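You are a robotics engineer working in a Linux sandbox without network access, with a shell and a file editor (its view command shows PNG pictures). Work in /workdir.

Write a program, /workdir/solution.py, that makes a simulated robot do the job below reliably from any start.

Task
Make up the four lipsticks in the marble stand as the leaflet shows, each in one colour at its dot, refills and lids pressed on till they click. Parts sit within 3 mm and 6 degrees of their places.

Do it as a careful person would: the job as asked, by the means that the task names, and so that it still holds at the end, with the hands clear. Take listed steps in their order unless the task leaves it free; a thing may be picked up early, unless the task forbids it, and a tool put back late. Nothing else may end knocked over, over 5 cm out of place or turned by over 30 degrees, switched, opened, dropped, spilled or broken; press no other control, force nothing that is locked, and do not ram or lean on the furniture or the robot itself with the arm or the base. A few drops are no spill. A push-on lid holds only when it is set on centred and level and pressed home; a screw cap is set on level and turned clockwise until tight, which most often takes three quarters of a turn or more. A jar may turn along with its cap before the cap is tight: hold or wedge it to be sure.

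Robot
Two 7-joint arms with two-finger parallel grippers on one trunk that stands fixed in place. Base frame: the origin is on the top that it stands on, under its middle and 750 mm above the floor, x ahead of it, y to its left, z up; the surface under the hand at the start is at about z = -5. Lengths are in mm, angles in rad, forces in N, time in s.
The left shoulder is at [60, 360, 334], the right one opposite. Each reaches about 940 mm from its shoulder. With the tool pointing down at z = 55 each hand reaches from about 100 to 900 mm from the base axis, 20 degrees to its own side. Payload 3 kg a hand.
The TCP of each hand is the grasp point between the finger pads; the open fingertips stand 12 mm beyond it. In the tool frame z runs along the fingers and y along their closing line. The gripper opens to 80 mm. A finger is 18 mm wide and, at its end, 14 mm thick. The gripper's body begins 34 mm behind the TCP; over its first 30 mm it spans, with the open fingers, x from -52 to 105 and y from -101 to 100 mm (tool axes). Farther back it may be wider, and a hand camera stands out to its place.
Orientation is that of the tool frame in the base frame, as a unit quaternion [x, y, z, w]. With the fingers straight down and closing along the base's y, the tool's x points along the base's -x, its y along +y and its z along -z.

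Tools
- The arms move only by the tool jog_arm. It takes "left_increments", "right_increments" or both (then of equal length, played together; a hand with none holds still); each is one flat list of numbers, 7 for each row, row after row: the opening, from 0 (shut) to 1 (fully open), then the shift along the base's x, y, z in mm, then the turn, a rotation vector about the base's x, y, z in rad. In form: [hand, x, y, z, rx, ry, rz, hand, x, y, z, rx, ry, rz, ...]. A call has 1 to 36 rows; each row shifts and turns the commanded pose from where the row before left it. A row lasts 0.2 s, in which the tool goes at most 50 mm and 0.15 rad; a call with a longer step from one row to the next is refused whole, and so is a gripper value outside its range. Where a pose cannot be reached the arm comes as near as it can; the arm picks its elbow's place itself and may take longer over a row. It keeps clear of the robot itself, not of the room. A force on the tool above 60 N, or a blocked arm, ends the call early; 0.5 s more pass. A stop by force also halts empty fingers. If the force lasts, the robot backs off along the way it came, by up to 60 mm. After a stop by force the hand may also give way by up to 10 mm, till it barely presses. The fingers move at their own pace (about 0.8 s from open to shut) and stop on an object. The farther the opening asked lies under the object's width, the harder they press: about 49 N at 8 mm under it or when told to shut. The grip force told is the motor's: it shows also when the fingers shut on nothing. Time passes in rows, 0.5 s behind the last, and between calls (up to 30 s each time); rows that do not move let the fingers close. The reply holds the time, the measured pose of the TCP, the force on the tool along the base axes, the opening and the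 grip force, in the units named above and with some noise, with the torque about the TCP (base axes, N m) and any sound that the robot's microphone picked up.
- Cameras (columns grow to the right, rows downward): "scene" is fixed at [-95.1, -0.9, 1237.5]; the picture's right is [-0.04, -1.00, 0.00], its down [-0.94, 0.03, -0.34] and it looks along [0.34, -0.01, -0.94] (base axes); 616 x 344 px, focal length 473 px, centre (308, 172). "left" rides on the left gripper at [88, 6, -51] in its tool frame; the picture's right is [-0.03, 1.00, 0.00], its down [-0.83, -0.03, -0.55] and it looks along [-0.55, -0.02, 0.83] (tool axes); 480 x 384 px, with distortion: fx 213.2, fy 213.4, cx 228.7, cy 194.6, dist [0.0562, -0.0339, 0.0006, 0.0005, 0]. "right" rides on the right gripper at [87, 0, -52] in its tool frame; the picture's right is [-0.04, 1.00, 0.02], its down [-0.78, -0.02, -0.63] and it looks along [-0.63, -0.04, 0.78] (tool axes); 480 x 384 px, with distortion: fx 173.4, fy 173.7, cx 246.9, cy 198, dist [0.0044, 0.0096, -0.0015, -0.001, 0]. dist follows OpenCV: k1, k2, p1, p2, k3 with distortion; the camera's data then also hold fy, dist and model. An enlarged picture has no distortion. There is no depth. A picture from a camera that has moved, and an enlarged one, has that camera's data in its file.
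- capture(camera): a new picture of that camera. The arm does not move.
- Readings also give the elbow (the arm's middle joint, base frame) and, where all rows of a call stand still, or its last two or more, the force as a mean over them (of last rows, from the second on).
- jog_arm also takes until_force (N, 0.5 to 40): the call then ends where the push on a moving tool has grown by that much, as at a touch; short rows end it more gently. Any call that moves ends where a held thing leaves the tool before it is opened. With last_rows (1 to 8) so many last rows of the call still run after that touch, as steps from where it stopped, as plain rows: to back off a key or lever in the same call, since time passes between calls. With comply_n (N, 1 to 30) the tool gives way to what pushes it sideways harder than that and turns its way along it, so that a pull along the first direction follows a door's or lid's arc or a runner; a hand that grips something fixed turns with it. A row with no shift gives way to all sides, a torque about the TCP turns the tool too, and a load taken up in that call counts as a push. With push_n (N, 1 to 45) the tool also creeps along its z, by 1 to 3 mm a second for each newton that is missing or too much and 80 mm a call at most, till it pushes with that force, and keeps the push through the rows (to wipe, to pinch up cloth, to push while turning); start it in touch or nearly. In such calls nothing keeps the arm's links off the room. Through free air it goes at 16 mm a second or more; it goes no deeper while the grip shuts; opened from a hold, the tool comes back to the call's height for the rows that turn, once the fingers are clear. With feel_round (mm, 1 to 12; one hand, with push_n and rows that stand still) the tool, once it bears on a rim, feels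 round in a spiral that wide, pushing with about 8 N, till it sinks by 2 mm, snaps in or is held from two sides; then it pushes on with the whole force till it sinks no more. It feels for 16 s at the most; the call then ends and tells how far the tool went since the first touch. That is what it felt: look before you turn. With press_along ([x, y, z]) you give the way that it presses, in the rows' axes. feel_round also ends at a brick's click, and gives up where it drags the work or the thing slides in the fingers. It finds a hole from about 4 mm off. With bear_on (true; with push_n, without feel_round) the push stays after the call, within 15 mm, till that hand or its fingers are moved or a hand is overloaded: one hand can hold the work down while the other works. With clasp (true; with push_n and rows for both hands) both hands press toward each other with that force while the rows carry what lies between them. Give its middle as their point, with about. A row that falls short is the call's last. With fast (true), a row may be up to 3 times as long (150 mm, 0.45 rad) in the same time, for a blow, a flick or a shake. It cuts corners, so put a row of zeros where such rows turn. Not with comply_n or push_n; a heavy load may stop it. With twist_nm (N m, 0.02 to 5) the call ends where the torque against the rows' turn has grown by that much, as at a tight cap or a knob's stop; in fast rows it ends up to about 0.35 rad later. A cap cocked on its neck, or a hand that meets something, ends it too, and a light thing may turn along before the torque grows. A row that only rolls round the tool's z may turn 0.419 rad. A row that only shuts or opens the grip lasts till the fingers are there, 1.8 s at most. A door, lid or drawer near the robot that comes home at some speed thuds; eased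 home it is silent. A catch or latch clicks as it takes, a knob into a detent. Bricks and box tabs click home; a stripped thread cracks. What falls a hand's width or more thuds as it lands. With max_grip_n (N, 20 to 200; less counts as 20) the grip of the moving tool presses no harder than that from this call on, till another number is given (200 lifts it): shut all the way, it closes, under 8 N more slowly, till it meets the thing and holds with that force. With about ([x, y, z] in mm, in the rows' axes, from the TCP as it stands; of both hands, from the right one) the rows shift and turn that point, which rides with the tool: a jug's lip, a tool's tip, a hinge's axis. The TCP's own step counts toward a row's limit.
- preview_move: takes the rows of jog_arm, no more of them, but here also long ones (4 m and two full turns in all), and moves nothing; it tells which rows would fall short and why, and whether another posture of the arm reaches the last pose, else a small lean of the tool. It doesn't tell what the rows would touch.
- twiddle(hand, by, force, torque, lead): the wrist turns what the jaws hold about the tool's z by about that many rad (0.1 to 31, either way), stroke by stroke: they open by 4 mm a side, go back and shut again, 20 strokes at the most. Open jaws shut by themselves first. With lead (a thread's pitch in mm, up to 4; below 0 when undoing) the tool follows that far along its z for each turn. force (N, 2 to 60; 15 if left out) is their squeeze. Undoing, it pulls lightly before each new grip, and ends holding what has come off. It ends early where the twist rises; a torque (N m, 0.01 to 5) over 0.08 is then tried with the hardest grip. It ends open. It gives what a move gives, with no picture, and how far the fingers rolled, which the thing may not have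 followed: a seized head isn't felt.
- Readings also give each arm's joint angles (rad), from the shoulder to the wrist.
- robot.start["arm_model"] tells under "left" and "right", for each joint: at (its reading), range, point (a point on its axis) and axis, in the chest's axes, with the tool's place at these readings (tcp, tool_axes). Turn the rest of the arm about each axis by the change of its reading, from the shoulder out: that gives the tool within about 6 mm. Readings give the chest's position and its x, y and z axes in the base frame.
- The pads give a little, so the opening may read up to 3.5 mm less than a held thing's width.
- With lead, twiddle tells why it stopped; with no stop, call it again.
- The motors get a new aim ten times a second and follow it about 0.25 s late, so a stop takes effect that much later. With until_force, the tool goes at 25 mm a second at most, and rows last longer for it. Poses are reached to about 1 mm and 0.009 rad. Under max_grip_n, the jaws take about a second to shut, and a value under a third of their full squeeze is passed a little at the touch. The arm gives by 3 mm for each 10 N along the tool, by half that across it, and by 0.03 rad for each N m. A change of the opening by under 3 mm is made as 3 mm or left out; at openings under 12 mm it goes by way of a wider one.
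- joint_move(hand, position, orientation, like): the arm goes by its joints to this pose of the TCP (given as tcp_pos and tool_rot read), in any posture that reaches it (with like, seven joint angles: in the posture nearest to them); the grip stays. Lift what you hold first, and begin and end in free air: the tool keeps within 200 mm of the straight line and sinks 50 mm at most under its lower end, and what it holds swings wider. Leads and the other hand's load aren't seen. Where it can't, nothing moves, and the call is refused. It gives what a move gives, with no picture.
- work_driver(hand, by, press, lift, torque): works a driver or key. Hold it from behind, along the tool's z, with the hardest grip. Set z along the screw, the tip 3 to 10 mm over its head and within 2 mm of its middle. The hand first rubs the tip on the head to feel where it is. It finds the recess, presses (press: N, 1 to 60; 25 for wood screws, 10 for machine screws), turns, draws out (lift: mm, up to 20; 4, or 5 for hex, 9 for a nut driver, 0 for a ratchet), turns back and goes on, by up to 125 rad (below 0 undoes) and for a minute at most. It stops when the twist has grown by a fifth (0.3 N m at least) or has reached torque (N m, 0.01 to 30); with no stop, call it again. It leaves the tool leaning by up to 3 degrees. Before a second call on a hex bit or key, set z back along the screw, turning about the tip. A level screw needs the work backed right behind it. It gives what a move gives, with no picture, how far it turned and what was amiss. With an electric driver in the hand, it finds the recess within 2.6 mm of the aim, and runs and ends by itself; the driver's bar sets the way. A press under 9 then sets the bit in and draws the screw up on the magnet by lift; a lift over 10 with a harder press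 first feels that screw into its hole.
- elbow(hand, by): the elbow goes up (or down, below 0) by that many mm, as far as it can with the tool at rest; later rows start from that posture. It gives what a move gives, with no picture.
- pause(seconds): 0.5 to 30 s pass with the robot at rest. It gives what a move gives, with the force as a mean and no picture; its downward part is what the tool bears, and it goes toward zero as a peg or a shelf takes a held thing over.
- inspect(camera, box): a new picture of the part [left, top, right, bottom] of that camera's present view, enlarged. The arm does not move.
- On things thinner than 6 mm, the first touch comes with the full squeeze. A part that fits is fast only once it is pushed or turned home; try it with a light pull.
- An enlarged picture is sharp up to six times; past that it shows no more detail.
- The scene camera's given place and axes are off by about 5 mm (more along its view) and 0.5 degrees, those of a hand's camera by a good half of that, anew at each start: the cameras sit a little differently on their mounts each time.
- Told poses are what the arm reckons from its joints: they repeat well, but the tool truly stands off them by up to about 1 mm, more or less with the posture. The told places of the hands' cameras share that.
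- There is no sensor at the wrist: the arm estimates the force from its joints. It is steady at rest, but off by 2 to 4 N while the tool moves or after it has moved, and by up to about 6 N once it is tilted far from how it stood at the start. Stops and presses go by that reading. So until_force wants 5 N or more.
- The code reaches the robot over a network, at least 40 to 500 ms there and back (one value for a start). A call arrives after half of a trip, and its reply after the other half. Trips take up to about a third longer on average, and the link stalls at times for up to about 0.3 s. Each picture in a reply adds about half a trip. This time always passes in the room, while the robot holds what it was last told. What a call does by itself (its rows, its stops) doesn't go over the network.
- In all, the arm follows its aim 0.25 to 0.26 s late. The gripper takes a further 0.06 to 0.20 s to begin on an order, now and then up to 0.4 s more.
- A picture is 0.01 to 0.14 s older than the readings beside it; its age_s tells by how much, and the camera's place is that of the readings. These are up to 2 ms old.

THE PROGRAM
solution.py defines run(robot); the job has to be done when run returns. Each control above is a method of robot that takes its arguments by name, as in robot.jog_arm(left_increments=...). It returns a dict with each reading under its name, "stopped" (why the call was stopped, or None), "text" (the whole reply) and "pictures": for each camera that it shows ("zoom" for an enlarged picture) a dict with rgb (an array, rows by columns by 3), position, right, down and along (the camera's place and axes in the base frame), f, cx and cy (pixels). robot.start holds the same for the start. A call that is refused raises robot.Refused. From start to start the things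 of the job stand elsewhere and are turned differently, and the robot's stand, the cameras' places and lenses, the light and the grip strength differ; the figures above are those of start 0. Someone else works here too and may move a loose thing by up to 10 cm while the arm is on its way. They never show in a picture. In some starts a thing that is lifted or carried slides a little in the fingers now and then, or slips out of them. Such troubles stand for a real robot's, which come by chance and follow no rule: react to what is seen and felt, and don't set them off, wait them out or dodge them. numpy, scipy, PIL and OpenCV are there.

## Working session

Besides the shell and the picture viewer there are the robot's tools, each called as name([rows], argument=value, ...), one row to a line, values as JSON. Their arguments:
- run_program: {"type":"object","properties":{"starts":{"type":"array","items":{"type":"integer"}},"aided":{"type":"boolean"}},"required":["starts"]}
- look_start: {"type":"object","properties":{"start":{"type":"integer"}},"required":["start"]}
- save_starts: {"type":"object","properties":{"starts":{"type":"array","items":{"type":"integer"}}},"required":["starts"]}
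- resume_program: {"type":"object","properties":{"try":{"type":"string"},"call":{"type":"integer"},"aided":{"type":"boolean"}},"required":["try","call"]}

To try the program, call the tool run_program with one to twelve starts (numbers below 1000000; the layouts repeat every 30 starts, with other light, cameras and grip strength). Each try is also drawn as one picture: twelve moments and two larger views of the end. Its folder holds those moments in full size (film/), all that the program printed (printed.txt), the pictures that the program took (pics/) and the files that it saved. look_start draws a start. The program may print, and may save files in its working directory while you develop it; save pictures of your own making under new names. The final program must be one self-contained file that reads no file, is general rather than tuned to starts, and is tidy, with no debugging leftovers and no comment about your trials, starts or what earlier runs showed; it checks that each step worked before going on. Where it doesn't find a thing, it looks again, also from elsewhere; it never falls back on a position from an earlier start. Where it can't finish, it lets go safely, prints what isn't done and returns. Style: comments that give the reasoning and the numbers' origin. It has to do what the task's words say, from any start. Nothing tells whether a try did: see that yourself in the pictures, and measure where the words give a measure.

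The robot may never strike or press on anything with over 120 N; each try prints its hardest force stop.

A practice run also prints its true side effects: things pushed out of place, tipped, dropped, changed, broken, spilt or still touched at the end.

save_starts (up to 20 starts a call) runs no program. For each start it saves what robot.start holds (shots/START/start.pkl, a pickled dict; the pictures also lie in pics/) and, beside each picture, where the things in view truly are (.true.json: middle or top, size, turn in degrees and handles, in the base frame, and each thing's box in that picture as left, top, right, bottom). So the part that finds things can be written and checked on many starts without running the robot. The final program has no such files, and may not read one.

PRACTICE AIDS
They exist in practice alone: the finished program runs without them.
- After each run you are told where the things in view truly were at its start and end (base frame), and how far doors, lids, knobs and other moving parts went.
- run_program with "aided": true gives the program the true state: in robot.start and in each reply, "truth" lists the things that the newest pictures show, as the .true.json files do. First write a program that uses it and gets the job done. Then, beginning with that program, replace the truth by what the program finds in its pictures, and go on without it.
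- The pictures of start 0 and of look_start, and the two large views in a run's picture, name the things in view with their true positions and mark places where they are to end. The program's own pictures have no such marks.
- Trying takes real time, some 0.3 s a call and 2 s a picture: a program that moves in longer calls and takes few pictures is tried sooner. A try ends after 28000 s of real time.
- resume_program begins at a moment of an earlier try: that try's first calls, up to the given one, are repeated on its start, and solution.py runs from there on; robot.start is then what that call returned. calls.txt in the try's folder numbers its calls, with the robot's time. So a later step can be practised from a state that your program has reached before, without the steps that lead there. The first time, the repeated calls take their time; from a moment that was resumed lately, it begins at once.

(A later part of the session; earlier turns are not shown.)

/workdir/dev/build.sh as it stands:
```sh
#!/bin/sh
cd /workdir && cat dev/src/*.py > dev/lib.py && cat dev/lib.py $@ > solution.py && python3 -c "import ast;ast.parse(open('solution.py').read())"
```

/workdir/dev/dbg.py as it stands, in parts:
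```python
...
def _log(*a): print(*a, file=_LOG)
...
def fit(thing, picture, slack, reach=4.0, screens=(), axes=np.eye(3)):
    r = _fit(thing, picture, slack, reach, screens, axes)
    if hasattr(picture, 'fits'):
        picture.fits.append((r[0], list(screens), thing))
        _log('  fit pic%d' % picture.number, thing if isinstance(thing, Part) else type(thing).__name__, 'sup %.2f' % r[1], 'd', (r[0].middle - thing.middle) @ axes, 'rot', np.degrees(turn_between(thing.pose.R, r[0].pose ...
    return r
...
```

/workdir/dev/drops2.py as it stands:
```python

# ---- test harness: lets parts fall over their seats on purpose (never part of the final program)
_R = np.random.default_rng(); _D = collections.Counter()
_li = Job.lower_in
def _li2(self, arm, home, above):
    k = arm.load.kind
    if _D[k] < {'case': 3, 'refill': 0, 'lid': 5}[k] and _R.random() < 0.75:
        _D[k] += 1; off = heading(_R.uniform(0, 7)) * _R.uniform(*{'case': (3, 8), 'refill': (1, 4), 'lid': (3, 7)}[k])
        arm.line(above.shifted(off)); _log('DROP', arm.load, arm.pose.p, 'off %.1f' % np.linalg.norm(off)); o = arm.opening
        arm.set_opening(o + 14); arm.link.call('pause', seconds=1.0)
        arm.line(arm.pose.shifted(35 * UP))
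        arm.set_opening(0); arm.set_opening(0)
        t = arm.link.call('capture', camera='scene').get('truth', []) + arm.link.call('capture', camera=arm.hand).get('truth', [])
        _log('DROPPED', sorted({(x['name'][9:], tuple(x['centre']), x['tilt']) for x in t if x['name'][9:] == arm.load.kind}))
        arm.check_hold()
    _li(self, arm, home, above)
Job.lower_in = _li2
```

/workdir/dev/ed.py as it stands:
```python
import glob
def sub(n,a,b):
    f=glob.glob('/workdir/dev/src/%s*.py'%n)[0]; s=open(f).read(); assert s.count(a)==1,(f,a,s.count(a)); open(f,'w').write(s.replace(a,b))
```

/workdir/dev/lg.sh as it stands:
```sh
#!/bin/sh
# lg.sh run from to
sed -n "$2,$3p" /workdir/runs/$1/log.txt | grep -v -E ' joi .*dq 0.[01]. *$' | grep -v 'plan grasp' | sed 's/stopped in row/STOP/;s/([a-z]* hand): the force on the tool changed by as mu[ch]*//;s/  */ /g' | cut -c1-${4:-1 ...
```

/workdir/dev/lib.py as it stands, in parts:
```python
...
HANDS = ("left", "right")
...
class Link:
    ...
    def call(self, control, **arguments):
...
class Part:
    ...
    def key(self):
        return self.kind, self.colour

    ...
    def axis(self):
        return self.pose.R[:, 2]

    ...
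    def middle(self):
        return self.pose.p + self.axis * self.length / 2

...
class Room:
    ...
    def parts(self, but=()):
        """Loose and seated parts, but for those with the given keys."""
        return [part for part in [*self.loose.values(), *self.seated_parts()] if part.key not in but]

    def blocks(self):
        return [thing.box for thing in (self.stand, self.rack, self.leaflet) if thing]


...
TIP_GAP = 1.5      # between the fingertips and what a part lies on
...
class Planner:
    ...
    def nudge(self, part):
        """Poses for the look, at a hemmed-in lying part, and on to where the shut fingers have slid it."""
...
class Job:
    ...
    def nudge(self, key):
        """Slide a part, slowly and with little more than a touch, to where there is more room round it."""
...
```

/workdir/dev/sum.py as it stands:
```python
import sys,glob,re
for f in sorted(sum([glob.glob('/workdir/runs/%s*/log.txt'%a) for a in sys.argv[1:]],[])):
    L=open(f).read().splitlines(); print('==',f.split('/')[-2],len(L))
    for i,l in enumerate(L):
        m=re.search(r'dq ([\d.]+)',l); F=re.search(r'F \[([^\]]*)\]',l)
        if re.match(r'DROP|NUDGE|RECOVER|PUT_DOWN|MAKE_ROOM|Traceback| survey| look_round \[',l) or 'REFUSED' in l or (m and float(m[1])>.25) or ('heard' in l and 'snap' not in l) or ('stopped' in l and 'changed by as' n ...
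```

```bash
cd /workdir/dev && python3 - <<'E'
from ed import sub
sub('40','''    def radius_at(self, z):''','''    @property
    def leans(self):
        return 0.1 < abs(self.axis[2]) < 0.995

    def radius_at(self, z):''')
sub('80','''            leans = 0.1 < abs(part.axis[2]) < 0.995
            part, support = fit(part, picture, (3, 3, 1, 0.1, 0.1, 0.1) if leans else (3, 3, 0.4, 0.02, 0.02, 0.1),
                                2.0 if known else 5.0, room.blocks() + room.parts([key]))
''','''            slack = (3, 3, 1, 0.1, 0.1, 0.1) if part.leans else (3, 3, 0.4, 0.02, 0.02, 0.1)
            part, support = fit(part, picture, slack, 2.0 if known else 5.0, room.blocks() + room.parts([key]))
''')
sub('75','''    depth = max((part.middle[2] - part.radius + TIP_GAP - lowest) / -axes[2, 2], 0)
''','''    floor = part.middle[2] - part.radius + 2 * part.leans   # one that leans in a hole's mouth has sunk a little
    depth = max((floor + TIP_GAP - lowest) / -axes[2, 2], 0)
''')
sub('75','''        if abs(part.axis[2]) > 0.3:
            return None''','''        if part.stands or part.leans:
            return None''')
E
./build.sh dev/dbg.py dev/drops2.py; ./lg.sh 048_start21 408 450 | cut -c1-150;  ./lg.sh 048_start13 420 530 | cut -c1-150 | grep -v joi
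```

```text
 look_closely right ('case', 2)
 note_parts 
 pink case [250 68 29] [-1. 0.1 0. ]
 fit pic122 pink case sup 0.84 d [ 0.1 -0.1 0. ] rot [ 0. 0.1 -0.3]
 #321 439s jog r [256.4 62.7 94.2] F [ 0.8 1.9 -0.2] o 35.0 
 look_closely right ('case', 2)
 note_parts 
 pink case [251 68 29] [-1. 0.1 0. ]
 fit pic123 pink case sup 0.85 d [-0.3 0.1 0. ] rot [0. 0.1 0.4]
 #324 443s jog r [269.4 65.1 74.4] F [-0.3 0.3 0.2] o 35.0 
 #325 445s jog r [269.8 65.5 32.4] F [ 0.3 0.3 -0.5] o 35.0 
 #326 446s jog r [269.7 65.4 32.2] F [ 0.2 0.3 -0.7] o 19.9 
 #327 447s jog r [269.8 65.5 32.3] F [ 0.2 0.3 -0.6] o 19.9 
 #328 448s jog r [269.5 65.2 52.4] F [ 0.1 0.3 -1.6] o 19.9 
 #329 450s jog r [269.6 64.9 107.5] F [ 0.7 1.1 -1. ] o 19.9 
HAND_OVER right
 plan handover right -> ok 1.8s
 #330 454s jog l [399.9 323.8 619.9] F [-0.2 -0.5 0.4] o 35.0 
 fit pic124 pink case sup 0.34 d [-0. -0.1 -0. ] rot [-0. -0. 0.]
 fit pic124 pink case sup 0.97 d [-0.4 -0.3 0.8] rot [ -0. -17.2 0.2]
RECOVER the pink case has shifted in the right hand
HAND_OVER right
 plan handover right -> ok 0.2s
 fit pic125 pink case sup 0.97 d [-0. 0.7 -0. ] rot [-0. -0.1 0. ]
 #341 474s jog l [403.8 114.9 171.7] F [-0.3 -0.9 0. ] o 35.0 
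 #342 476s jog l [386.5 81.5 153. ] F [0.2 0.7 0.4] o 35.0 
 #343 477s jog l [386.3 82. 153.5] F [-0.9 0.3 0.6] o 20.6 
 #344 478s jog l [386.3 82. 153.5] F [-1. 0.3 0.7] o 20.6 
 #345 479s jog r [370. 51.8 147.8] F [ 0.5 1.5 -2. ] o 30.8 
 #346 481s jog r [366.4 46. 187.9] F [-0.6 1.4 -1. ] o 30.8 
INSERT left
 look_closely left ('case', 3)
 note_parts 
 purple case [356 -55 30] [-0.9 -0.3 0.3]
 fit pic119 purple case sup 0.86 d [ 0.2 -0.2 -0.1] rot [ 1. -2.3 0.3]
MAKE_ROOM ('case', 3)
NUDGE ('case', 3)
 plan nudge purple case -> left cost 3.5 w 0.0 o 3.0 z [ 0. 0. -1.] x [0.6 0.8 0. ] 3.9s
 #347 488s jog l [362.6 -63.8 97.2] F [ 0.8 0.3 -0.2] o 26.2 
 look_closely left ('case', 3)
 note_parts 
 purple case [356 -56 30] [-0.9 -0.3 0.3]
 fit pic120 purple case sup 0.85 d [ 0. -0.3 -0.1] rot [ 0.4 -0.9 0. ]
 plan nudge purple case -> left cost 3.5 w 0.0 o 3.0 z [ 0. 0. -1.] x [0.6 0.8 0. ] 4.0s
 #350 497s jog l [355.8 -55.1 113.4] F [ 0.3 -1. -2.2] o 2.5 
 #351 497s jog l [355.1 -55.4 94.9] F [-0.2 -0.6 1. ] o 2.5 
 #352 500s jog l [355.8 -55.6 54.3] F [-0.3 -0.1 -0.2] o 2.5 STOP 9 
 #353 502s jog l [355.3 -57. 53.3] F [-2.9 0. 6.8] o 3.1 
 #354 504s jog l [382.8 -57.1 52.8] F [-7.9 -1.4 16.4] o 4.0 
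 #355 506s jog l [384.2 -54. 105.4] F [ 1.1 -0.6 -0.9] o 2.5 
PICK ('case', 3)
 #356 508s jog r [ 400.3 -323.8 619.9] F [0.9 3.1 0.5] o 27.7 
 look_closely right ('case', 3)
 note_parts 
 purple case [382 -54 31] [-0.9 -0.4 0. ]; orange refill [ 414 -107 5] [-0.5 -0.9 0. ]
 fit pic121 purple case sup 0.76 d [-0.1 -0.1 0. ] rot [-0. 0. -0.1]
 #362 523s jog r [401.8 -50.4 91.6] F [1.4 0.7 0.8] o 35.7 
 look_closely right ('case', 3)
 note_parts 
 purple case [383 -53 31] [-0.9 -0.4 0. ]; orange refill [ 414 -107 5] [-0.5 -0.9 0. ]
 fit pic122 purple case sup 0.85 d [-0.1 0. -0. ] rot [-0. 0. -0.]
 #365 529s jog r [393. -48.6 76. ] F [-0.4 0.5 0.1] o 35.7 
 #366 531s jog r [401.4 -44.7 34.5] F [ 0.8 -0.2 0.4] o 35.7 
 #367 533s jog r [401.3 -44.8 34.6] F [ 1.1 -0.4 0.4] o 20.8 
 #368 534s jog r [401.3 -44.7 34.6] F [ 1.3 -0.3 0.5] o 20.8 
 #369 535s jog r [401.4 -45.2 54.6] F [-1.3 2.3 0.3] o 20.8 
 #370 536s jog r [401.3 -44.9 109.9] F [-0.4 1.4 1.5] o 20.8 
HAND_OVER right
 plan handover right -> ok 0.5s
 #371 538s jog l [400.5 323.7 619.9] F [ 0.7 -0.4 0.4] o 35.7 
 fit pic123 purple case sup 0.31 d [-0.2 -0.2 -0.4] rot [-0. -0.1 0. ]
 fit pic123 purple case sup 0.97 d [-1.3 -0.9 0.4] rot [ -0.2 -10.5 0.6]
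RECOVER the purple case has shifted in the right hand
HAND_OVER right
 plan handover right -> none 0.1s
PUT_DOWN right
 plan free_place right -> right cost 0.9 w 20.8 o 32.8 z [-0.4 0. -0.9] x [-0.9 -0. 0.4] 0.0s
 #379 555s jog r [319.9 201. 36.9] F [ 1.2 -0.2 0.8] o 20.8 
 #380 558s jog r [319.9 201.3 17.3] F [1.6 0.4 0. ] o 20.8 STOP 10 
 #381 559s jog r [319.9 201.3 17.3] F [ 1.6 0.1 -0.2] o 32.8 
 #382 560s jog r [320. 200.1 91.4] F [1.3 0.1 0.1] o 32.8 
PICK ('case', 3)
 #383 561s jog r [320.1 200.4 91.3] F [1.4 0.1 0.2] o 35.7 
 look_closely right ('case', 3)
 note_parts 
 purple case [341 201 8] [ 1. -0. 0.]
 fit pic124 purple case sup 0.99 d [ 0.1 0.1 -0. ] rot [ 0. 0.1 -0. ]
 #386 564s jog r [322.7 201.3 52.8] F [-0.8 1.2 -0.3] o 35.7 
 #387 567s jog r [322.7 201.4 10.2] F [ 0.9 -0.3 0.1] o 35.7 
 #388 568s jog r [322.7 201.3 10.2] F [ 1.1 -0.4 0.1] o 20.6 
 #389 569s jog r [322.7 201.3 10.2] F [ 1. -0.3 0.2] o 20.6 
 #390 570s jog r [322.8 201. 30.2] F [-0.2 -0.4 0. ] o 20.6 
 #391 572s jog r [322.7 200.9 84.6] F [-0.2 0.9 -0.8] o 20.6 
HAND_OVER right
 plan handover right -> ok 0.6s
 fit pic125 purple case sup 0.95 d [0.2 0.1 0.3] rot [-0. 0.2 -0.1]
 #396 582s jog l [404.7 115.4 171.9] F [ 1.6 -1.8 1.5] o 35.7 
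 #397 585s jog l [386.6 81.7 153.8] F [ 0.3 -1.5 2.6] o 35.7 
 #398 586s jog l [386.8 81.9 153.5] F [ 0.7 -1.6 2.6] o 21.0 
 #399 587s jog l [386.8 81.9 153.5] F [ 0.8 -1.5 2.6] o 21.0 
 #400 589s jog r [371.8 54.2 141.2] F [-1.6 -0.6 1.7] o 30.7 
 #401 590s jog r [363.4 38.7 177.3] F [-0.6 2.1 0.5] o 30.7 
INSERT left
 see_seat left
 fit pic126 purple case sup 0.86 d [0.1 0.3 0.4] rot [-0.1 -0.4 -0. ]
 fit pic126 Stand sup 0.02 d [0.1 1. 0. ] rot [-0. -0. 0.1]
 fit pic126 pink case sup 0.03 d [-0. -0. 0.] rot [0. 0. 0.]
 fit pic126 red case sup 0.00 d [0. 0. 0.] rot [0. 0. 0.]
RECOVER the stand is not where it was
 #410 600s jog l [361.7 -53.2 116.9] F [-1.4 -0.7 -1.2] o 21.0 
 survey
 note_parts 
```

```bash
cd /workdir/dev && python3 - <<'E'
from ed import sub
sub('75','''        if part.stands or part.leans:
            return None''','''        if part.middle[2] > self.room.table + part.radius + 3:   # it would topple, or take stand or rack along
            return None''')
E
cat > forcedrag.py <<'E'

# ---- test harness: drags each lying refill once (never part of the final program)
pushing_poses = lambda part, way: []
_pk3 = Job.pick; _N = set()
def _pk4(self, key):
    if key[0] == 'refill' and key not in _N and self.planner.nudge(self.room.loose[key]):
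        _N.add(key); b = self.room.loose[key].middle; self.nudge(key); e = self.room.loose[key].middle
        t = [x['centre'] for h in HANDS for x in self.link.call('capture', camera=h)['truth'] if 'refill' in x['name']]
        _log('DROPPED drag', b, e, min(t, key=lambda c: np.linalg.norm(c - e)))
    _pk3(self, key)
Job.pick = _pk4
E
sed -i "s/{'case': 3, 'refill': 0, 'lid': 5}/{'case': 4, 'refill': 3, 'lid': 0}/; s/'refill': (1, 4)/'refill': (2.5, 7)/" drops2.py; ./build.sh dev/dbg.py dev/drops2.py dev/forcedrag.py
```

```text
(no output)
```

run_program(starts=[7,12,6], aided=true)

```text
start 7: the program crashed; ended at 0 s after 0 calls; force stops 0; side effects: none; picture: runs/049_start7/film.png
truly, at the start (base frame, mm): lipstick stand middle [319.0, -112.0, 5.0], turned -98.0 degrees; lipstick case middle [321.0, 114.0, 11.0], turned -149.0 degrees; lipstick case middle [214.0, 213.0, 11.0], turned 41.0 degrees; lipstick case middle [241.0, -38.0, 11.0], turned 139.0 degrees; lipstick case middle [194.0, -162.0, 11.0], turned 6.0 degrees; lipstick refill middle [425.0, -96.0, 27.0], turned -166.0 degrees; lipstick lid middle [271.0, -406.0, 4.0], turned 55.0 degrees; lipstick refill middle [398.0, -288.0, 2.0], turned 93.0 degrees; lipstick lid middle [316.0, -310.0, 4.0], turned -138.0 degrees; lipstick refill middle [392.0, -23.0, 2.0], turned -90.0 degrees; lipstick lid middle [364.0, -377.0, 4.0], turned -37.0 degrees; lipstick refill middle [384.0, -144.0, 2.0], turned -115.0 degrees; lipstick lid middle [362.0, -510.0, 4.0], turned 96.0 degrees; leaflet middle [565.0, -134.0, 134.0], turned -95.0 degrees; refill rack middle [423.0, -120.0, 3.0], turned -93.0 degrees
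truly, at the end (base frame, mm): lipstick stand middle [319.0, -112.0, 5.0], turned -98.0 degrees; lipstick case middle [321.0, 114.0, 11.0], turned -149.0 degrees; lipstick case middle [214.0, 213.0, 11.0], turned 41.0 degrees; lipstick case middle [241.0, -38.0, 11.0], turned 139.0 degrees; lipstick case middle [194.0, -162.0, 11.0], turned 6.0 degrees; lipstick refill middle [425.0, -96.0, 27.0], turned -166.0 degrees; lipstick lid middle [271.0, -406.0, 4.0], turned 55.0 degrees; lipstick refill middle [398.0, -288.0, 2.0], turned 93.0 degrees; lipstick lid middle [316.0, -310.0, 4.0], turned -138.0 degrees; lipstick refill middle [392.0, -23.0, 2.0], turned -90.0 degrees; lipstick lid middle [364.0, -377.0, 4.0], turned -37.0 degrees; lipstick refill middle [384.0, -144.0, 2.0], turned -115.0 degrees; lipstick lid middle [362.0, -510.0, 4.0], turned 96.0 degrees; leaflet middle [565.0, -134.0, 134.0], turned -95.0 degrees; refill rack middle [423.0, -120.0, 3.0], turned -93.0 degrees
Traceback (most recent call last):
  File "solution.py", line 2344, in run
    try: _run(robot)
         ~~~~^^^^^^^
  File "solution.py", line 2285, in run
    job = Job(robot)
  File "solution.py", line 2340, in _i
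    def _i(self, robot): _J['job'] = self; _init(self, robot)
                                           ~~~~~^^^^^^^^^^^^^
  File "solution.py", line 1996, in __init__
    self.arms = [Arm(self.link, hand) for hand in HANDS]
                 ~~~^^^^^^^^^^^^^^^^^
  File "solution.py", line 403, in __init__
    self.camera = Camera(link, hand, self)
                  ~~~~~~^^^^^^^^^^^^^^^^^^
  File "solution.py", line 301, in __init__
    self.lens = link.call("capture", camera=name)["pictures"][name]
                ~~~~~~~~~^^^^^^^^^^^^^^^^^^^^^^^^
  File "solution.py", line 2298, in _c
    _N[0] += 1
    ~~^^^
TypeError: 'set' object is not subscriptable

start 12: the program crashed; ended at 0 s after 0 calls; force stops 0; side effects: none; picture: runs/049_start12/film.png
truly, at the start (base frame, mm): lipstick stand middle [326.0, -101.0, 5.0], turned -106.0 degrees; lipstick case middle [457.0, 106.0, 11.0], turned 137.0 degrees; lipstick case middle [373.0, 40.0, 11.0], turned 148.0 degrees; lipstick case middle [429.0, 44.0, 11.0], turned -26.0 degrees; lipstick case middle [471.0, 183.0, 11.0], turned 45.0 degrees; lipstick refill middle [419.0, -25.0, 2.0], turned -108.0 degrees; lipstick lid middle [482.0, -376.0, 5.0], turned 162.0 degrees; lipstick refill middle [414.0, -134.0, 2.0], turned 100.0 degrees; lipstick lid middle [404.0, -204.0, 5.0], turned -93.0 degrees; lipstick refill middle [479.0, 41.0, 2.0], turned 155.0 degrees; lipstick lid middle [103.0, -146.0, 5.0], turned 32.0 degrees; lipstick refill middle [447.0, -117.0, 2.0], turned -97.0 degrees; lipstick lid middle [283.0, -258.0, 5.0], turned -98.0 degrees; leaflet middle [626.0, -95.0, 136.0], turned -93.0 degrees; refill rack middle [480.0, -86.0, 3.0], turned -93.0 degrees
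truly, at the end (base frame, mm): lipstick stand middle [326.0, -101.0, 5.0], turned -106.0 degrees; lipstick case middle [457.0, 106.0, 11.0], turned 137.0 degrees; lipstick case middle [373.0, 40.0, 11.0], turned 148.0 degrees; lipstick case middle [429.0, 44.0, 11.0], turned -26.0 degrees; lipstick case middle [471.0, 183.0, 11.0], turned 45.0 degrees; lipstick refill middle [419.0, -25.0, 2.0], turned -108.0 degrees; lipstick lid middle [482.0, -376.0, 5.0], turned 162.0 degrees; lipstick refill middle [414.0, -134.0, 2.0], turned 100.0 degrees; lipstick lid middle [404.0, -204.0, 5.0], turned -93.0 degrees; lipstick refill middle [479.0, 41.0, 2.0], turned 155.0 degrees; lipstick lid middle [103.0, -146.0, 5.0], turned 32.0 degrees; lipstick refill middle [447.0, -117.0, 2.0], turned -97.0 degrees; lipstick lid middle [283.0, -258.0, 5.0], turned -98.0 degrees; leaflet middle [626.0, -95.0, 136.0], turned -93.0 degrees; refill rack middle [480.0, -86.0, 3.0], turned -93.0 degrees
Traceback (most recent call last):
  File "solution.py", line 2344, in run
    try: _run(robot)
         ~~~~^^^^^^^
  File "solution.py", line 2285, in run
    job = Job(robot)
  File "solution.py", line 2340, in _i
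    def _i(self, robot): _J['job'] = self; _init(self, robot)
                                           ~~~~~^^^^^^^^^^^^^
  File "solution.py", line 1996, in __init__
    self.arms = [Arm(self.link, hand) for hand in HANDS]
                 ~~~^^^^^^^^^^^^^^^^^
  File "solution.py", line 403, in __init__
    self.camera = Camera(link, hand, self)
                  ~~~~~~^^^^^^^^^^^^^^^^^^
  File "solution.py", line 301, in __init__
    self.lens = link.call("capture", camera=name)["pictures"][name]
                ~~~~~~~~~^^^^^^^^^^^^^^^^^^^^^^^^
  File "solution.py", line 2298, in _c
    _N[0] += 1
    ~~^^^
TypeError: 'set' object is not subscriptable

start 6: the program crashed; ended at 0 s after 0 calls; force stops 0; side effects: none; picture: runs/049_start6/film.png
truly, at the start (base frame, mm): lipstick stand middle [326.0, 87.0, 7.0], turned -71.0 degrees; lipstick case middle [481.0, -20.0, 12.0], turned -161.0 degrees; lipstick case middle [226.0, -37.0, 12.0], turned -175.0 degrees; lipstick case middle [198.0, 145.0, 12.0], turned -130.0 degrees; lipstick case middle [236.0, 246.0, 12.0], turned -30.0 degrees; lipstick refill middle [440.0, 142.0, 28.0], turned 45.0 degrees; lipstick lid middle [124.0, 196.0, 6.0], turned -62.0 degrees; lipstick refill middle [412.0, 55.0, 4.0], turned 111.0 degrees; lipstick lid middle [379.0, -99.0, 6.0], turned 162.0 degrees; lipstick refill middle [266.0, 290.0, 4.0], turned -144.0 degrees; lipstick lid middle [217.0, 49.0, 6.0], turned -65.0 degrees; lipstick refill middle [389.0, 167.0, 4.0], turned 112.0 degrees; lipstick lid middle [408.0, -187.0, 6.0], turned -26.0 degrees; leaflet middle [581.0, 171.0, 134.0], turned -75.0 degrees; refill rack middle [447.0, 120.0, 5.0], turned -72.0 degrees
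truly, at the end (base frame, mm): lipstick stand middle [326.0, 87.0, 7.0], turned -71.0 degrees; lipstick case middle [481.0, -20.0, 12.0], turned -161.0 degrees; lipstick case middle [226.0, -37.0, 12.0], turned -175.0 degrees; lipstick case middle [198.0, 145.0, 12.0], turned -130.0 degrees; lipstick case middle [236.0, 246.0, 12.0], turned -30.0 degrees; lipstick refill middle [440.0, 142.0, 28.0], turned 45.0 degrees; lipstick lid middle [124.0, 196.0, 6.0], turned -62.0 degrees; lipstick refill middle [412.0, 55.0, 4.0], turned 111.0 degrees; lipstick lid middle [379.0, -99.0, 6.0], turned 162.0 degrees; lipstick refill middle [266.0, 290.0, 4.0], turned -144.0 degrees; lipstick lid middle [217.0, 49.0, 6.0], turned -65.0 degrees; lipstick refill middle [389.0, 167.0, 4.0], turned 112.0 degrees; lipstick lid middle [408.0, -187.0, 6.0], turned -26.0 degrees; leaflet middle [581.0, 171.0, 134.0], turned -75.0 degrees; refill rack middle [447.0, 120.0, 5.0], turned -72.0 degrees
Traceback (most recent call last):
  File "solution.py", line 2344, in run
    try: _run(robot)
         ~~~~^^^^^^^
  File "solution.py", line 2285, in run
    job = Job(robot)
  File "solution.py", line 2340, in _i
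    def _i(self, robot): _J['job'] = self; _init(self, robot)
                                           ~~~~~^^^^^^^^^^^^^
  File "solution.py", line 1996, in __init__
    self.arms = [Arm(self.link, hand) for hand in HANDS]
                 ~~~^^^^^^^^^^^^^^^^^
  File "solution.py", line 403, in __init__
    self.camera = Camera(link, hand, self)
                  ~~~~~~^^^^^^^^^^^^^^^^^^
  File "solution.py", line 301, in __init__
    self.lens = link.call("capture", camera=name)["pictures"][name]
                ~~~~~~~~~^^^^^^^^^^^^^^^^^^^^^^^^
  File "solution.py", line 2298, in _c
    _N[0] += 1
    ~~^^^
TypeError: 'set' object is not subscriptable
```

```bash
cd /workdir/dev && python3 sum.py 049 | grep -v -E "survey|slipped|PUT_DOWN" | sed "s/\.0//g;s/('[a-z]*', //g;s/  */ /g" | cut -c1-120
```

```text
== 049_start12 23
1 Traceback (most recent call last):
== 049_start6 23
1 Traceback (most recent call last):
== 049_start7 23
1 Traceback (most recent call last):
```

```bash
cd /workdir/dev && sed -i 's/\b_N\b/_DRAGGED/g' forcedrag.py && grep -c -E "_pk3|_pk4|_DRAGGED" dbg.py; ./build.sh dev/dbg.py dev/drops2.py dev/forcedrag.py
```

```text
0
```

run_program(starts=[7,12,6], aided=true)

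```text
start 7: the program ran to its end; ended at 1861 s after 1114 calls; force stops 1, the hardest at 60 N; side effects: none; picture: runs/050_start7/film.png
truly, at the start (base frame, mm): lipstick stand middle [319.0, -112.0, 5.0], turned -98.0 degrees; lipstick case middle [321.0, 114.0, 11.0], turned -149.0 degrees; lipstick case middle [214.0, 213.0, 11.0], turned 41.0 degrees; lipstick case middle [241.0, -38.0, 11.0], turned 139.0 degrees; lipstick case middle [194.0, -162.0, 11.0], turned 6.0 degrees; lipstick refill middle [425.0, -96.0, 27.0], turned -166.0 degrees; lipstick lid middle [271.0, -406.0, 4.0], turned 55.0 degrees; lipstick refill middle [398.0, -288.0, 2.0], turned 93.0 degrees; lipstick lid middle [316.0, -310.0, 4.0], turned -138.0 degrees; lipstick refill middle [392.0, -23.0, 2.0], turned -90.0 degrees; lipstick lid middle [364.0, -377.0, 4.0], turned -37.0 degrees; lipstick refill middle [384.0, -144.0, 2.0], turned -115.0 degrees; lipstick lid middle [362.0, -510.0, 4.0], turned 96.0 degrees; leaflet middle [565.0, -134.0, 134.0], turned -95.0 degrees; refill rack middle [423.0, -120.0, 3.0], turned -93.0 degrees
truly, at the end (base frame, mm): lipstick stand middle [319.0, -112.0, 5.0], turned -98.0 degrees; lipstick case middle [337.0, -39.0, 18.0], turned 177.0 degrees; lipstick case middle [331.0, -88.0, 18.0], turned 10.0 degrees; lipstick case middle [324.0, -137.0, 18.0], turned -17.0 degrees; lipstick case middle [318.0, -186.0, 18.0], turned 78.0 degrees; lipstick refill middle [337.0, -39.0, 48.0], turned 79.0 degrees; lipstick lid middle [337.0, -39.0, 60.0], turned 166.0 degrees; lipstick lid middle [331.0, -88.0, 60.0], turned 136.0 degrees; lipstick refill middle [324.0, -137.0, 48.0], turned -5.0 degrees;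 lipstick lid middle [324.0, -137.0, 60.0], turned 120.0 degrees; lipstick lid middle [318.0, -186.0, 60.0], turned -134.0 degrees
Setback: the pink case has shifted in the left hand.
Setback: the pink case has slipped out of the left hand.
Setback: the red case has slipped out of the right hand.
Setback: the red case has slipped out of the left hand.
Setback: the red case has slipped out of the left hand.
Setback: the red refill has slipped out of the left hand.
Setback: the red refill has slipped out of the left hand.
Setback: the red refill has slipped out of the right hand.
Setback: the orange refill has shifted in the left hand.
Setback: there is no room for a hand at the red refill.
Setback: there is no room for a hand at the red refill.
Setback: no grip leads on.
All four lipsticks are made up.

start 12: the program ran to its end; ended at 1816 s after 1155 calls; force stops 0; side effects: none; picture: runs/050_start12/film.png
truly, at the start (base frame, mm): lipstick stand middle [326.0, -101.0, 5.0], turned -106.0 degrees; lipstick case middle [457.0, 106.0, 11.0], turned 137.0 degrees; lipstick case middle [373.0, 40.0, 11.0], turned 148.0 degrees; lipstick case middle [429.0, 44.0, 11.0], turned -26.0 degrees; lipstick case middle [471.0, 183.0, 11.0], turned 45.0 degrees; lipstick refill middle [419.0, -25.0, 2.0], turned -108.0 degrees; lipstick lid middle [482.0, -376.0, 5.0], turned 162.0 degrees; lipstick refill middle [414.0, -134.0, 2.0], turned 100.0 degrees; lipstick lid middle [404.0, -204.0, 5.0], turned -93.0 degrees; lipstick refill middle [479.0, 41.0, 2.0], turned 155.0 degrees; lipstick lid middle [103.0, -146.0, 5.0], turned 32.0 degrees; lipstick refill middle [447.0, -117.0, 2.0], turned -97.0 degrees; lipstick lid middle [283.0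, -258.0, 5.0], turned -98.0 degrees; leaflet middle [626.0, -95.0, 136.0], turned -93.0 degrees; refill rack middle [480.0, -86.0, 3.0], turned -93.0 degrees
truly, at the end (base frame, mm): lipstick stand middle [325.0, -100.0, 5.0], turned -106.0 degrees; lipstick case middle [353.0, -34.0, 19.0], turned -4.0 degrees; lipstick case middle [339.0, -79.0, 19.0], turned -167.0 degrees; lipstick lid middle [353.0, -34.0, 59.0], turned 130.0 degrees; lipstick refill middle [339.0, -79.0, 48.0], turned 139.0 degrees; lipstick lid middle [339.0, -79.0, 59.0], turned 154.0 degrees; lipstick refill middle [326.0, -126.0, 48.0], turned -180.0 degrees; lipstick lid middle [326.0, -126.0, 59.0], turned 108.0 degrees; lipstick lid middle [313.0, -171.0, 59.0], turned 170.0 degrees
Setback: the red case has slipped out of the left hand.
Setback: the red case has slipped out of the right hand.
Setback: the purple case has slipped out of the left hand.
Setback: the purple case has slipped out of the right hand.
Setback: the purple case has slipped out of the left hand.
Setback: the red refill has slipped out of the left hand.
Setback: the orange refill has slipped out of the right hand.
Setback: the orange refill has slipped out of the right hand.
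Setback: the orange refill has slipped out of the left hand.
Setback: the purple refill has slipped out of the right hand.
All four lipsticks are made up.

start 6: the program ran to its end; ended at 1803 s after 1041 calls; force stops 6, the hardest at 72 N; side effects: red refill was dropped, not set down; picture: runs/050_start6/film.png
truly, at the start (base frame, mm): lipstick stand middle [326.0, 87.0, 7.0], turned -71.0 degrees; lipstick case middle [481.0, -20.0, 12.0], turned -161.0 degrees; lipstick case middle [226.0, -37.0, 12.0], turned -175.0 degrees; lipstick case middle [198.0, 145.0, 12.0], turned -130.0 degrees; lipstick case middle [236.0, 246.0, 12.0], turned -30.0 degrees; lipstick refill middle [440.0, 142.0, 28.0], turned 45.0 degrees; lipstick lid middle [124.0, 196.0, 6.0], turned -62.0 degrees; lipstick refill middle [412.0, 55.0, 4.0], turned 111.0 degrees; lipstick lid middle [379.0, -99.0, 6.0], turned 162.0 degrees; lipstick refill middle [266.0, 290.0, 4.0], turned -144.0 degrees; lipstick lid middle [217.0, 49.0, 6.0], turned -65.0 degrees; lipstick refill middle [389.0, 167.0, 4.0], turned 112.0 degrees; lipstick lid middle [408.0, -187.0, 6.0], turned -26.0 degrees; leaflet middle [581.0, 171.0, 134.0], turned -75.0 degrees; refill rack middle [447.0, 120.0, 5.0], turned -72.0 degrees
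truly, at the end (base frame, mm): lipstick stand middle [326.0, 101.0, 7.0], turned -71.0 degrees; lipstick case middle [310.0, 169.0, 20.0], turned -146.0 degrees; lipstick case middle [325.0, 125.0, 20.0], turned -142.0 degrees; lipstick case middle [341.0, 81.0, 20.0], turned 9.0 degrees; lipstick case middle [356.0, 37.0, 20.0], turned 27.0 degrees; lipstick refill middle [324.0, 122.0, 47.0], turned -16.0 degrees; lipstick lid middle [124.0, 196.0, 6.0], turned -62.0 degrees; lipstick refill middle [299.0, 280.0, 22.0], turned 11.0 degrees; lipstick lid middle [379.0, -99.0, 6.0], turned 162.0 degrees; lipstick refill middle [341.0, 81.0, 48.0], turned -151.0 degrees; lipstick lid middle [341.0, 81.0, 59.0], turned 150.0 degrees; lipstick lid middle [356.0, 37.0, 59.0], turned -166.0 degrees
Setback: the pink case has slipped out of the right hand.
Setback: the pink case has slipped out of the right hand.
Setback: the purple case has slipped out of the right hand.
Setback: the purple case has slipped out of the left hand.
Setback: the purple case has slipped out of the right hand.
Setback: the orange refill has slipped out of the right hand.
Setback: the orange refill has slipped out of the left hand.
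Setback: the red refill has slipped out of the right hand.
Setback: the orange refill did not click.
Setback: the orange refill has slipped out of the left hand.
Setback: the orange refill did not go in.
Setback: the orange refill did not go in.
Setback: the orange refill did not go in.
Setback: the orange refill did not go in.
Setback: the orange refill did not go in.
Setback: the orange refill did not go in.
Setback: there is no room for a hand at the red refill.
Setback: there is no room for a hand at the red refill.
Setback: there is no room for a hand at the red refill.
Setback: there is no room for a hand at the red refill.
Setback: there is no room for a hand at the red refill.
Setback: there is no room for a hand at the red refill.
Not in place: red refill, orange refill, red lid, orange lid.
```

```bash
cd /workdir/dev && python3 sum.py 050 | grep -v -E "survey|slipped|PUT_DOWN" | sed "s/\.0//g;s/('[a-z]*', //g;s/  */ /g" | cut -c1-120
```

```text
== 050_start12 1677
136 DROP red case [355.4 -28.2 85.3] off 5.2
141 DROPPED [(326, -126, 19), 0), (340, -80, 19), 0), (350, -40, 26), 71), (471, 183, 11), 0)]
214 DROP red case [357.4 -29.5 85.4] off 5.4
219 DROPPED [(326, -126, 19), 0), (340, -80, 19), 0), (347, -37, 26), 69), (471, 183, 11), 0)]
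330 DROP purple case [ 309.9 -167. 85.5] off 6
335 DROPPED [(318, -177, 26), 71), (327, -126, 19), 0), (340, -80, 19), 0), (352, -34, 19), 0)]
414 DROP purple case [ 310.8 -174. 85.1] off 5
419 DROPPED [(321, -169, 26), 63), (327, -126, 19), 0), (340, -80, 19), 0), (352, -34, 19), 0)]
473 #362 565s joi l [ 359.2 -290.4 115.3] F [ 0.7 1.8 -2.2] o 0 dq 0.25 stopped (left hand): the held thing left the too
561 NUDGE 0)
580 DROPPED drag [418.6 -25.1 1.4] [417.1 -35.2 1.4] [417, -35, 2]
624 DROP red refill [348.7 -30.2 91.4] off 4.5
629 DROPPED [(412, -32, 2), 90), (414, -134, 2), 90), (449, -121, 2), 90), (479, 41, 2), 90)]
678 #519 810s joi r [352.7 -32.4 140.4] F [1.2 0. 0.2] o 16 dq 0.26 
707 NUDGE 1)
721 DROPPED drag [ 414.1 -133.7 1.4] [ 406.2 -123.4 1.4] [409, -122, 2]
765 DROP orange refill [332.7 -81.2 118.5] off 6.7
770 DROPPED [(352, -33, 48), 0), (401, -39, 2), 90), (450, -121, 2), 90), (479, 41, 2), 90)]
822 DROP orange refill [335.3 -76.9 118.3] off 4.8
827 DROPPED [(352, -33, 48), 0), (432, -147, 2), 90), (450, -121, 2), 90), (479, 41, 2), 90)]
898 #683 1067s joi l [353. 38.8 124.3] F [ 1.4 2.3 -1.1] o 0 dq 04 stopped (left hand): the held thing left the tool; th
911 NUDGE 3)
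927 DROPPED drag [ 450.5 -121.2 1.4] [ 449.4 -152.5 1.4] [451, -148, 2]
967 #730 1143s jog r [300.3 75.5 81.5] F [ 0.1 0.5 -0.1] o 0 stopped in row 4 (right hand): the held thing left the tool
1068 NUDGE 2)
1083 DROPPED drag [479.6 41.4 1.4] [479.3 52.9 1.4] [482, 52, 2]
1097 #808 1266s jog l [480. 51.4 7.8] F [-1.4 1.7 -1.4] o 16 stopped in row 1 (left hand): the held thing left the tool;
1330 #952 1492s joi r [ 315.5 -129.5 129.8] F [-2.9 0.8 -0.5] o 21.7 dq 0.26 
1407 #987 1550s jog l [ 381.9 -280.2 30.1] F [2.8 1.3 1.9] o 0 stopped in row 3 (left hand): the held thing left the too
1529 #1042 1636s joi r [243. 45.9 174.2] F [-1.2 0. 2.9] o 36.1 dq 0.30 
1547 #1054 REFUSED joint_move was refused: it found no way there; nothing moved
== 050_start6 1558
77 DROP pink case [347.5 66.5 87.5] off 7.4
82 DROPPED [(226, -37, 12), 0), (236, 246, 12), 0), (334, 67, 27), 72), (481, -20, 12), 0)]
137 #116 194s joi r [ 464.4 -106.9 131.2] F [-0.6 1.3 1.3] o 0 dq 0.31 stopped (right hand): the held thing left the too
173 DROP purple case [352.8 21.7 86.5] off 4.1
178 DROPPED [(226, -37, 12), 0), (362, 28, 27), 73), (481, 7, 12), 0), (501, -13, 12), 0)]
252 DROP purple case [349.4 25.7 87. ] off 7.1
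257 DROPPED [(226, -37, 12), 0), (362, 20, 27), 71), (481, 7, 12), 0), (501, -13, 12), 0)]
333 DROP purple case [352.8 23.3 87.3] off 3.2
338 DROPPED [(226, -37, 12), 0), (363, 25, 27), 68), (481, 7, 12), 0), (501, -13, 12), 0)]
537 NUDGE 1)
553 DROPPED drag [411.9 54.5 3.6] [417.1 29.1 3.6] [419, 31, 3]
599 DROP orange refill [319.5 110. 91.8] off 5.7
604 DROPPED [(266, 290, 4), 90), (373, 192, 4), 90), (398, 170, 4), 90), (440, 142, 28), 0)]
682 DROP orange refill [328.2 118.1 91. ] off 6.4
687 DROPPED [(266, 290, 4), 90), (383, 159, 4), 90), (402, 171, 4), 90), (440, 142, 28), 0)]
700 NUDGE 2)
716 DROPPED drag [264.5 289.8 3.6] [293.5 295.7 3.6] [289, 296, 4]
830 DROP red refill [309.6 159.1 116.8] off 2.5
835 DROPPED [(320, 133, 42), 91), (340, 69, 48), 0), (383, 159, 4), 90), (402, 171, 4), 90)]
1019 #715 1254s jog l [321.2 108.1 55. ] F [-0.2 0.1 3.3] o 15.4 stopped in row 5 (left hand): it sank and bears again, 
1034 RECOVER the orange refill did not click
1037 #729 1280s joi l [ 321. -152.3 149.4] F [-0.8 0.5 0.4] o 0 dq 0.38 stopped (left hand): the held thing left the too
1050 NUDGE 3)
1067 DROPPED drag [401.4 171.2 3.6] [398.3 183.1 3.6] [401, 181, 3]
1222 #846 1485s jog r [330.2 132.9 103.6] F [ 1.3 0.7 -1.1] o 15.4 stopped in row 3 (right hand): the force on the tool 
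1225 RECOVER the orange refill did not go in
1233 #852 1494s jog r [328.8 132. 102.9] F [ 0.6 1.6 -1.2] o 15.4 stopped in row 3 (right hand): the force on the tool p
1236 RECOVER the orange refill did not go in
1287 #872 1531s jog r [328. 133. 103.] F [ 0.4 -0.5 -1.2] o 15.4 stopped in row 3 (right hand): the force on the tool pa
1290 RECOVER the orange refill did not go in
1306 #878 1540s jog r [325.9 132.9 102.9] F [ 0.9 -0.5 0. ] o 15.4 stopped in row 3 (right hand): the force on the tool 
1309 RECOVER the orange refill did not go in
1317 #884 1552s jog r [330.8 135.2 103.4] F [ 0. -0.3 0.9] o 15.4 stopped in row 3 (right hand): the force on the tool p
1320 RECOVER the orange refill did not go in
1350 #904 1586s jog r [329.2 132.3 102.3] F [ 1. -0.7 -0.6] o 15.4 stopped in row 3 (right hand): the force on the tool 
1353 RECOVER the orange refill did not go in
1365 MAKE_ROOM 0)
1366 NUDGE 0)
1368 RECOVER there is no room for a hand at the red refill
1380 MAKE_ROOM 0)
1381 NUDGE 0)
1383 RECOVER there is no room for a hand at the red refill
1391 MAKE_ROOM 0)
1392 NUDGE 0)
1394 RECOVER there is no room for a hand at the red refill
1402 MAKE_ROOM 0)
1403 NUDGE 0)
1405 RECOVER there is no room for a hand at the red refill
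1413 MAKE_ROOM 0)
1414 NUDGE 0)
1416 RECOVER there is no room for a hand at the red refill
1424 MAKE_ROOM 0)
1425 NUDGE 0)
1427 RECOVER there is no room for a hand at the red refill
== 050_start7 1722
92 RECOVER the pink case has shifted in the left hand
100 DROP pink case [ 320.5 -134.8 95.3] off 6.3
105 DROPPED [(194, -162, 11), 0), (214, 213, 11), 0), (321, 114, 11), 0), (341, -149, 28), 89)]
180 DROP red case [339.9 -40.8 85.3] off 3.4
185 DROPPED [(214, 213, 11), 0), (317, -186, 18), 0), (329, -41, 27), 58), (342, -149, 28), 89)]
264 DROP red case [332.1 -45.1 85.4] off 5.5
269 DROPPED [(214, 213, 11), 0), (317, -186, 18), 0), (342, -149, 28), 89), (342, -34, 27), 57)]
349 DROP red case [331.3 -39.3 85.2] off 5.7
354 DROPPED [(214, 213, 11), 0), (317, -186, 18), 0), (341, -149, 28), 89), (343, -41, 26), 75)]
464 #343 578s jog l [336.1 -39.3 33. ] F [-0.4 -1.2 1.4] o 21.8 stopped in row 5 (left hand): it sank and bears again, o
477 MAKE_ROOM 2)
480 NUDGE 3)
496 DROPPED drag [ 383.9 -144.5 0.9] [ 378.2 -162.2 0.9] [380, -158, 1]
700 DROP red refill [329.3 -37. 119.8] off 6.9
705 DROPPED [(287, 36, 2), 90), (317, -186, 48), 0), (392, -23, 2), 90), (398, -288, 2), 90)]
717 NUDGE 0)
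733 DROPPED drag [286.3 35.7 0.9] [288.1 36.4 0.9] [290, 38, 1]
775 DROP red refill [335. -46.8 119.6] off 6.3
780 DROPPED [(219, -65, 2), 90), (317, -186, 48), 0), (392, -23, 2), 90), (398, -288, 2), 90)]
832 DROP red refill [342.5 -40.4 119.7] off 5.5
837 DROPPED [(317, -186, 48), 0), (377, -62, 2), 90), (389, -24, 2), 90), (398, -288, 2), 90)]
849 NUDGE 1)
865 DROPPED drag [ 397.8 -288.7 0.9] [ 394.7 -298.6 0.8] [396, -298, 1]
916 RECOVER the orange refill has shifted in the left hand
958 NUDGE 2)
971 #662 1127s jog r [389.4 -7.7 21.5] F [ 0.1 -0.9 1.6] o 2.2 stopped in row 8 (right hand): the force on the tool pass
973 DROPPED drag [389.1 -24.6 0.9] [389.4 -7.7 0.9] [396, -24, 2]
984 MAKE_ROOM 2)
996 RECOVER there is no room for a hand at the red refill
1015 MAKE_ROOM 0)
1017 NUDGE 0)
1035 MAKE_ROOM 0)
1036 NUDGE 0)
1057 MAKE_ROOM 0)
1058 NUDGE 0)
1076 MAKE_ROOM 0)
1077 NUDGE 0)
1079 RECOVER there is no room for a hand at the red refill
1194 MAKE_ROOM 0)
1195 NUDGE 0)
1212 MAKE_ROOM 0)
1213 NUDGE 0)
1231 MAKE_ROOM 0)
1232 NUDGE 0)
1250 MAKE_ROOM 0)
1251 NUDGE 0)
1269 MAKE_ROOM 0)
1270 NUDGE 0)
1296 MAKE_ROOM 0)
1297 NUDGE 0)
1353 RECOVER no grip leads on
```

```bash
cd /workdir; ls dev dev/src; wc -l dev/src/*; cat dev/build.sh; cat dev/lg.sh
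```

```text
dev:
P15.pkl
a.png
b.png
base0.py
build.sh
cache_014_start0.pkl
cache_015_start1.pkl
cache_015_start2.pkl
cache_015_start3.pkl
cache_016_start5.pkl
cache_017_start14.pkl
cache_017_start4.pkl
cache_017_start7.pkl
cache_017_start8.pkl
cache_023_start10.pkl
cache_023_start18.pkl
cache_023_start22.pkl
cache_023_start27.pkl
cache_023_start6.pkl
cache_023_start9.pkl
data.py
dbg.py
dbgplan.py
drag.py
drops.py
drops2.py
e1.py
e2.py
e3.py
e4.py
e5.py
e6.py
e7.py
e8.py
e9.py
ed.py
ends.py
forcedrag.py
good_035.py
good_038.py
keep_039_start11.pkl
keep_039_start2.pkl
lg.sh
lib.py
m1.py
m2.py
m3.py
mc.py
mkrooms.py
mock.py
mont.py
p1.py
p2.py
presses.py
reg.py
reg0.txt
reg1.txt
room_023_start10_-1.pkl
room_023_start18_-1.pkl
room_023_start27_-1.pkl
room_028_start15_60.pkl
room_039_start2_259.pkl
room_043_start12_-1.pkl
room_043_start7_-1.pkl
rooms.pkl
scenes0.png
scenes1.png
scenes2.png
scenes3.png
scenes4.png
sel_039_start2_10413.pkl
sel_043_start14_2859.pkl
sel_043_start21_54535.pkl
sel_047_start14_63586.pkl
sel_047_start6_21283.pkl
shove.py
show.py
slides.py
src
src_before_tidy
sum.py
t1.py
t10.py
t11.py
t12.py
t13.py
t14.py
t15.py
t16.py
t17.py
t18.py
t19.py
t2.py
t20.py
t21.py
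t22.py
t23.py
t24.out
t24.py
t25.py
t26.py
t27.py
t3.py
t30.py
t4.py
t5.py
t6.py
t7.py
t8.py
t9.py
u1.py
u2.py
u3.py
u4.py
u5.py
u6.py
u7.py
u8.py
u9.py
upturn.py
wedge.py
why.py

dev/src:
00_head.py
10_geometry.py
20_kinematics.py
30_robot.py
40_things.py
50_fitting.py
60_finding.py
70_planning.py
75_grasps.py
80_eyes.py
90_job.py
    33 dev/src/00_head.py
   116 dev/src/10_geometry.py
    79 dev/src/20_kinematics.py
   287 dev/src/30_robot.py
   225 dev/src/40_things.py
   124 dev/src/50_fitting.py
   272 dev/src/60_finding.py
   239 dev/src/70_planning.py
   310 dev/src/75_grasps.py
   299 dev/src/80_eyes.py
   304 dev/src/90_job.py
  2288 total
#!/bin/sh
cd /workdir && cat dev/src/*.py > dev/lib.py && cat dev/lib.py $@ > solution.py && python3 -c "import ast;ast.parse(open('solution.py').read())"
#!/bin/sh
# lg.sh run from to
sed -n "$2,$3p" /workdir/runs/$1/log.txt | grep -v -E ' joi .*dq 0.[01]. *$' | grep -v 'plan grasp' | sed 's/stopped in row/STOP/;s/([a-z]* hand): the force on the tool changed by as mu[ch]*//;s/  */ /g' | cut -c1-${4:-150}
```

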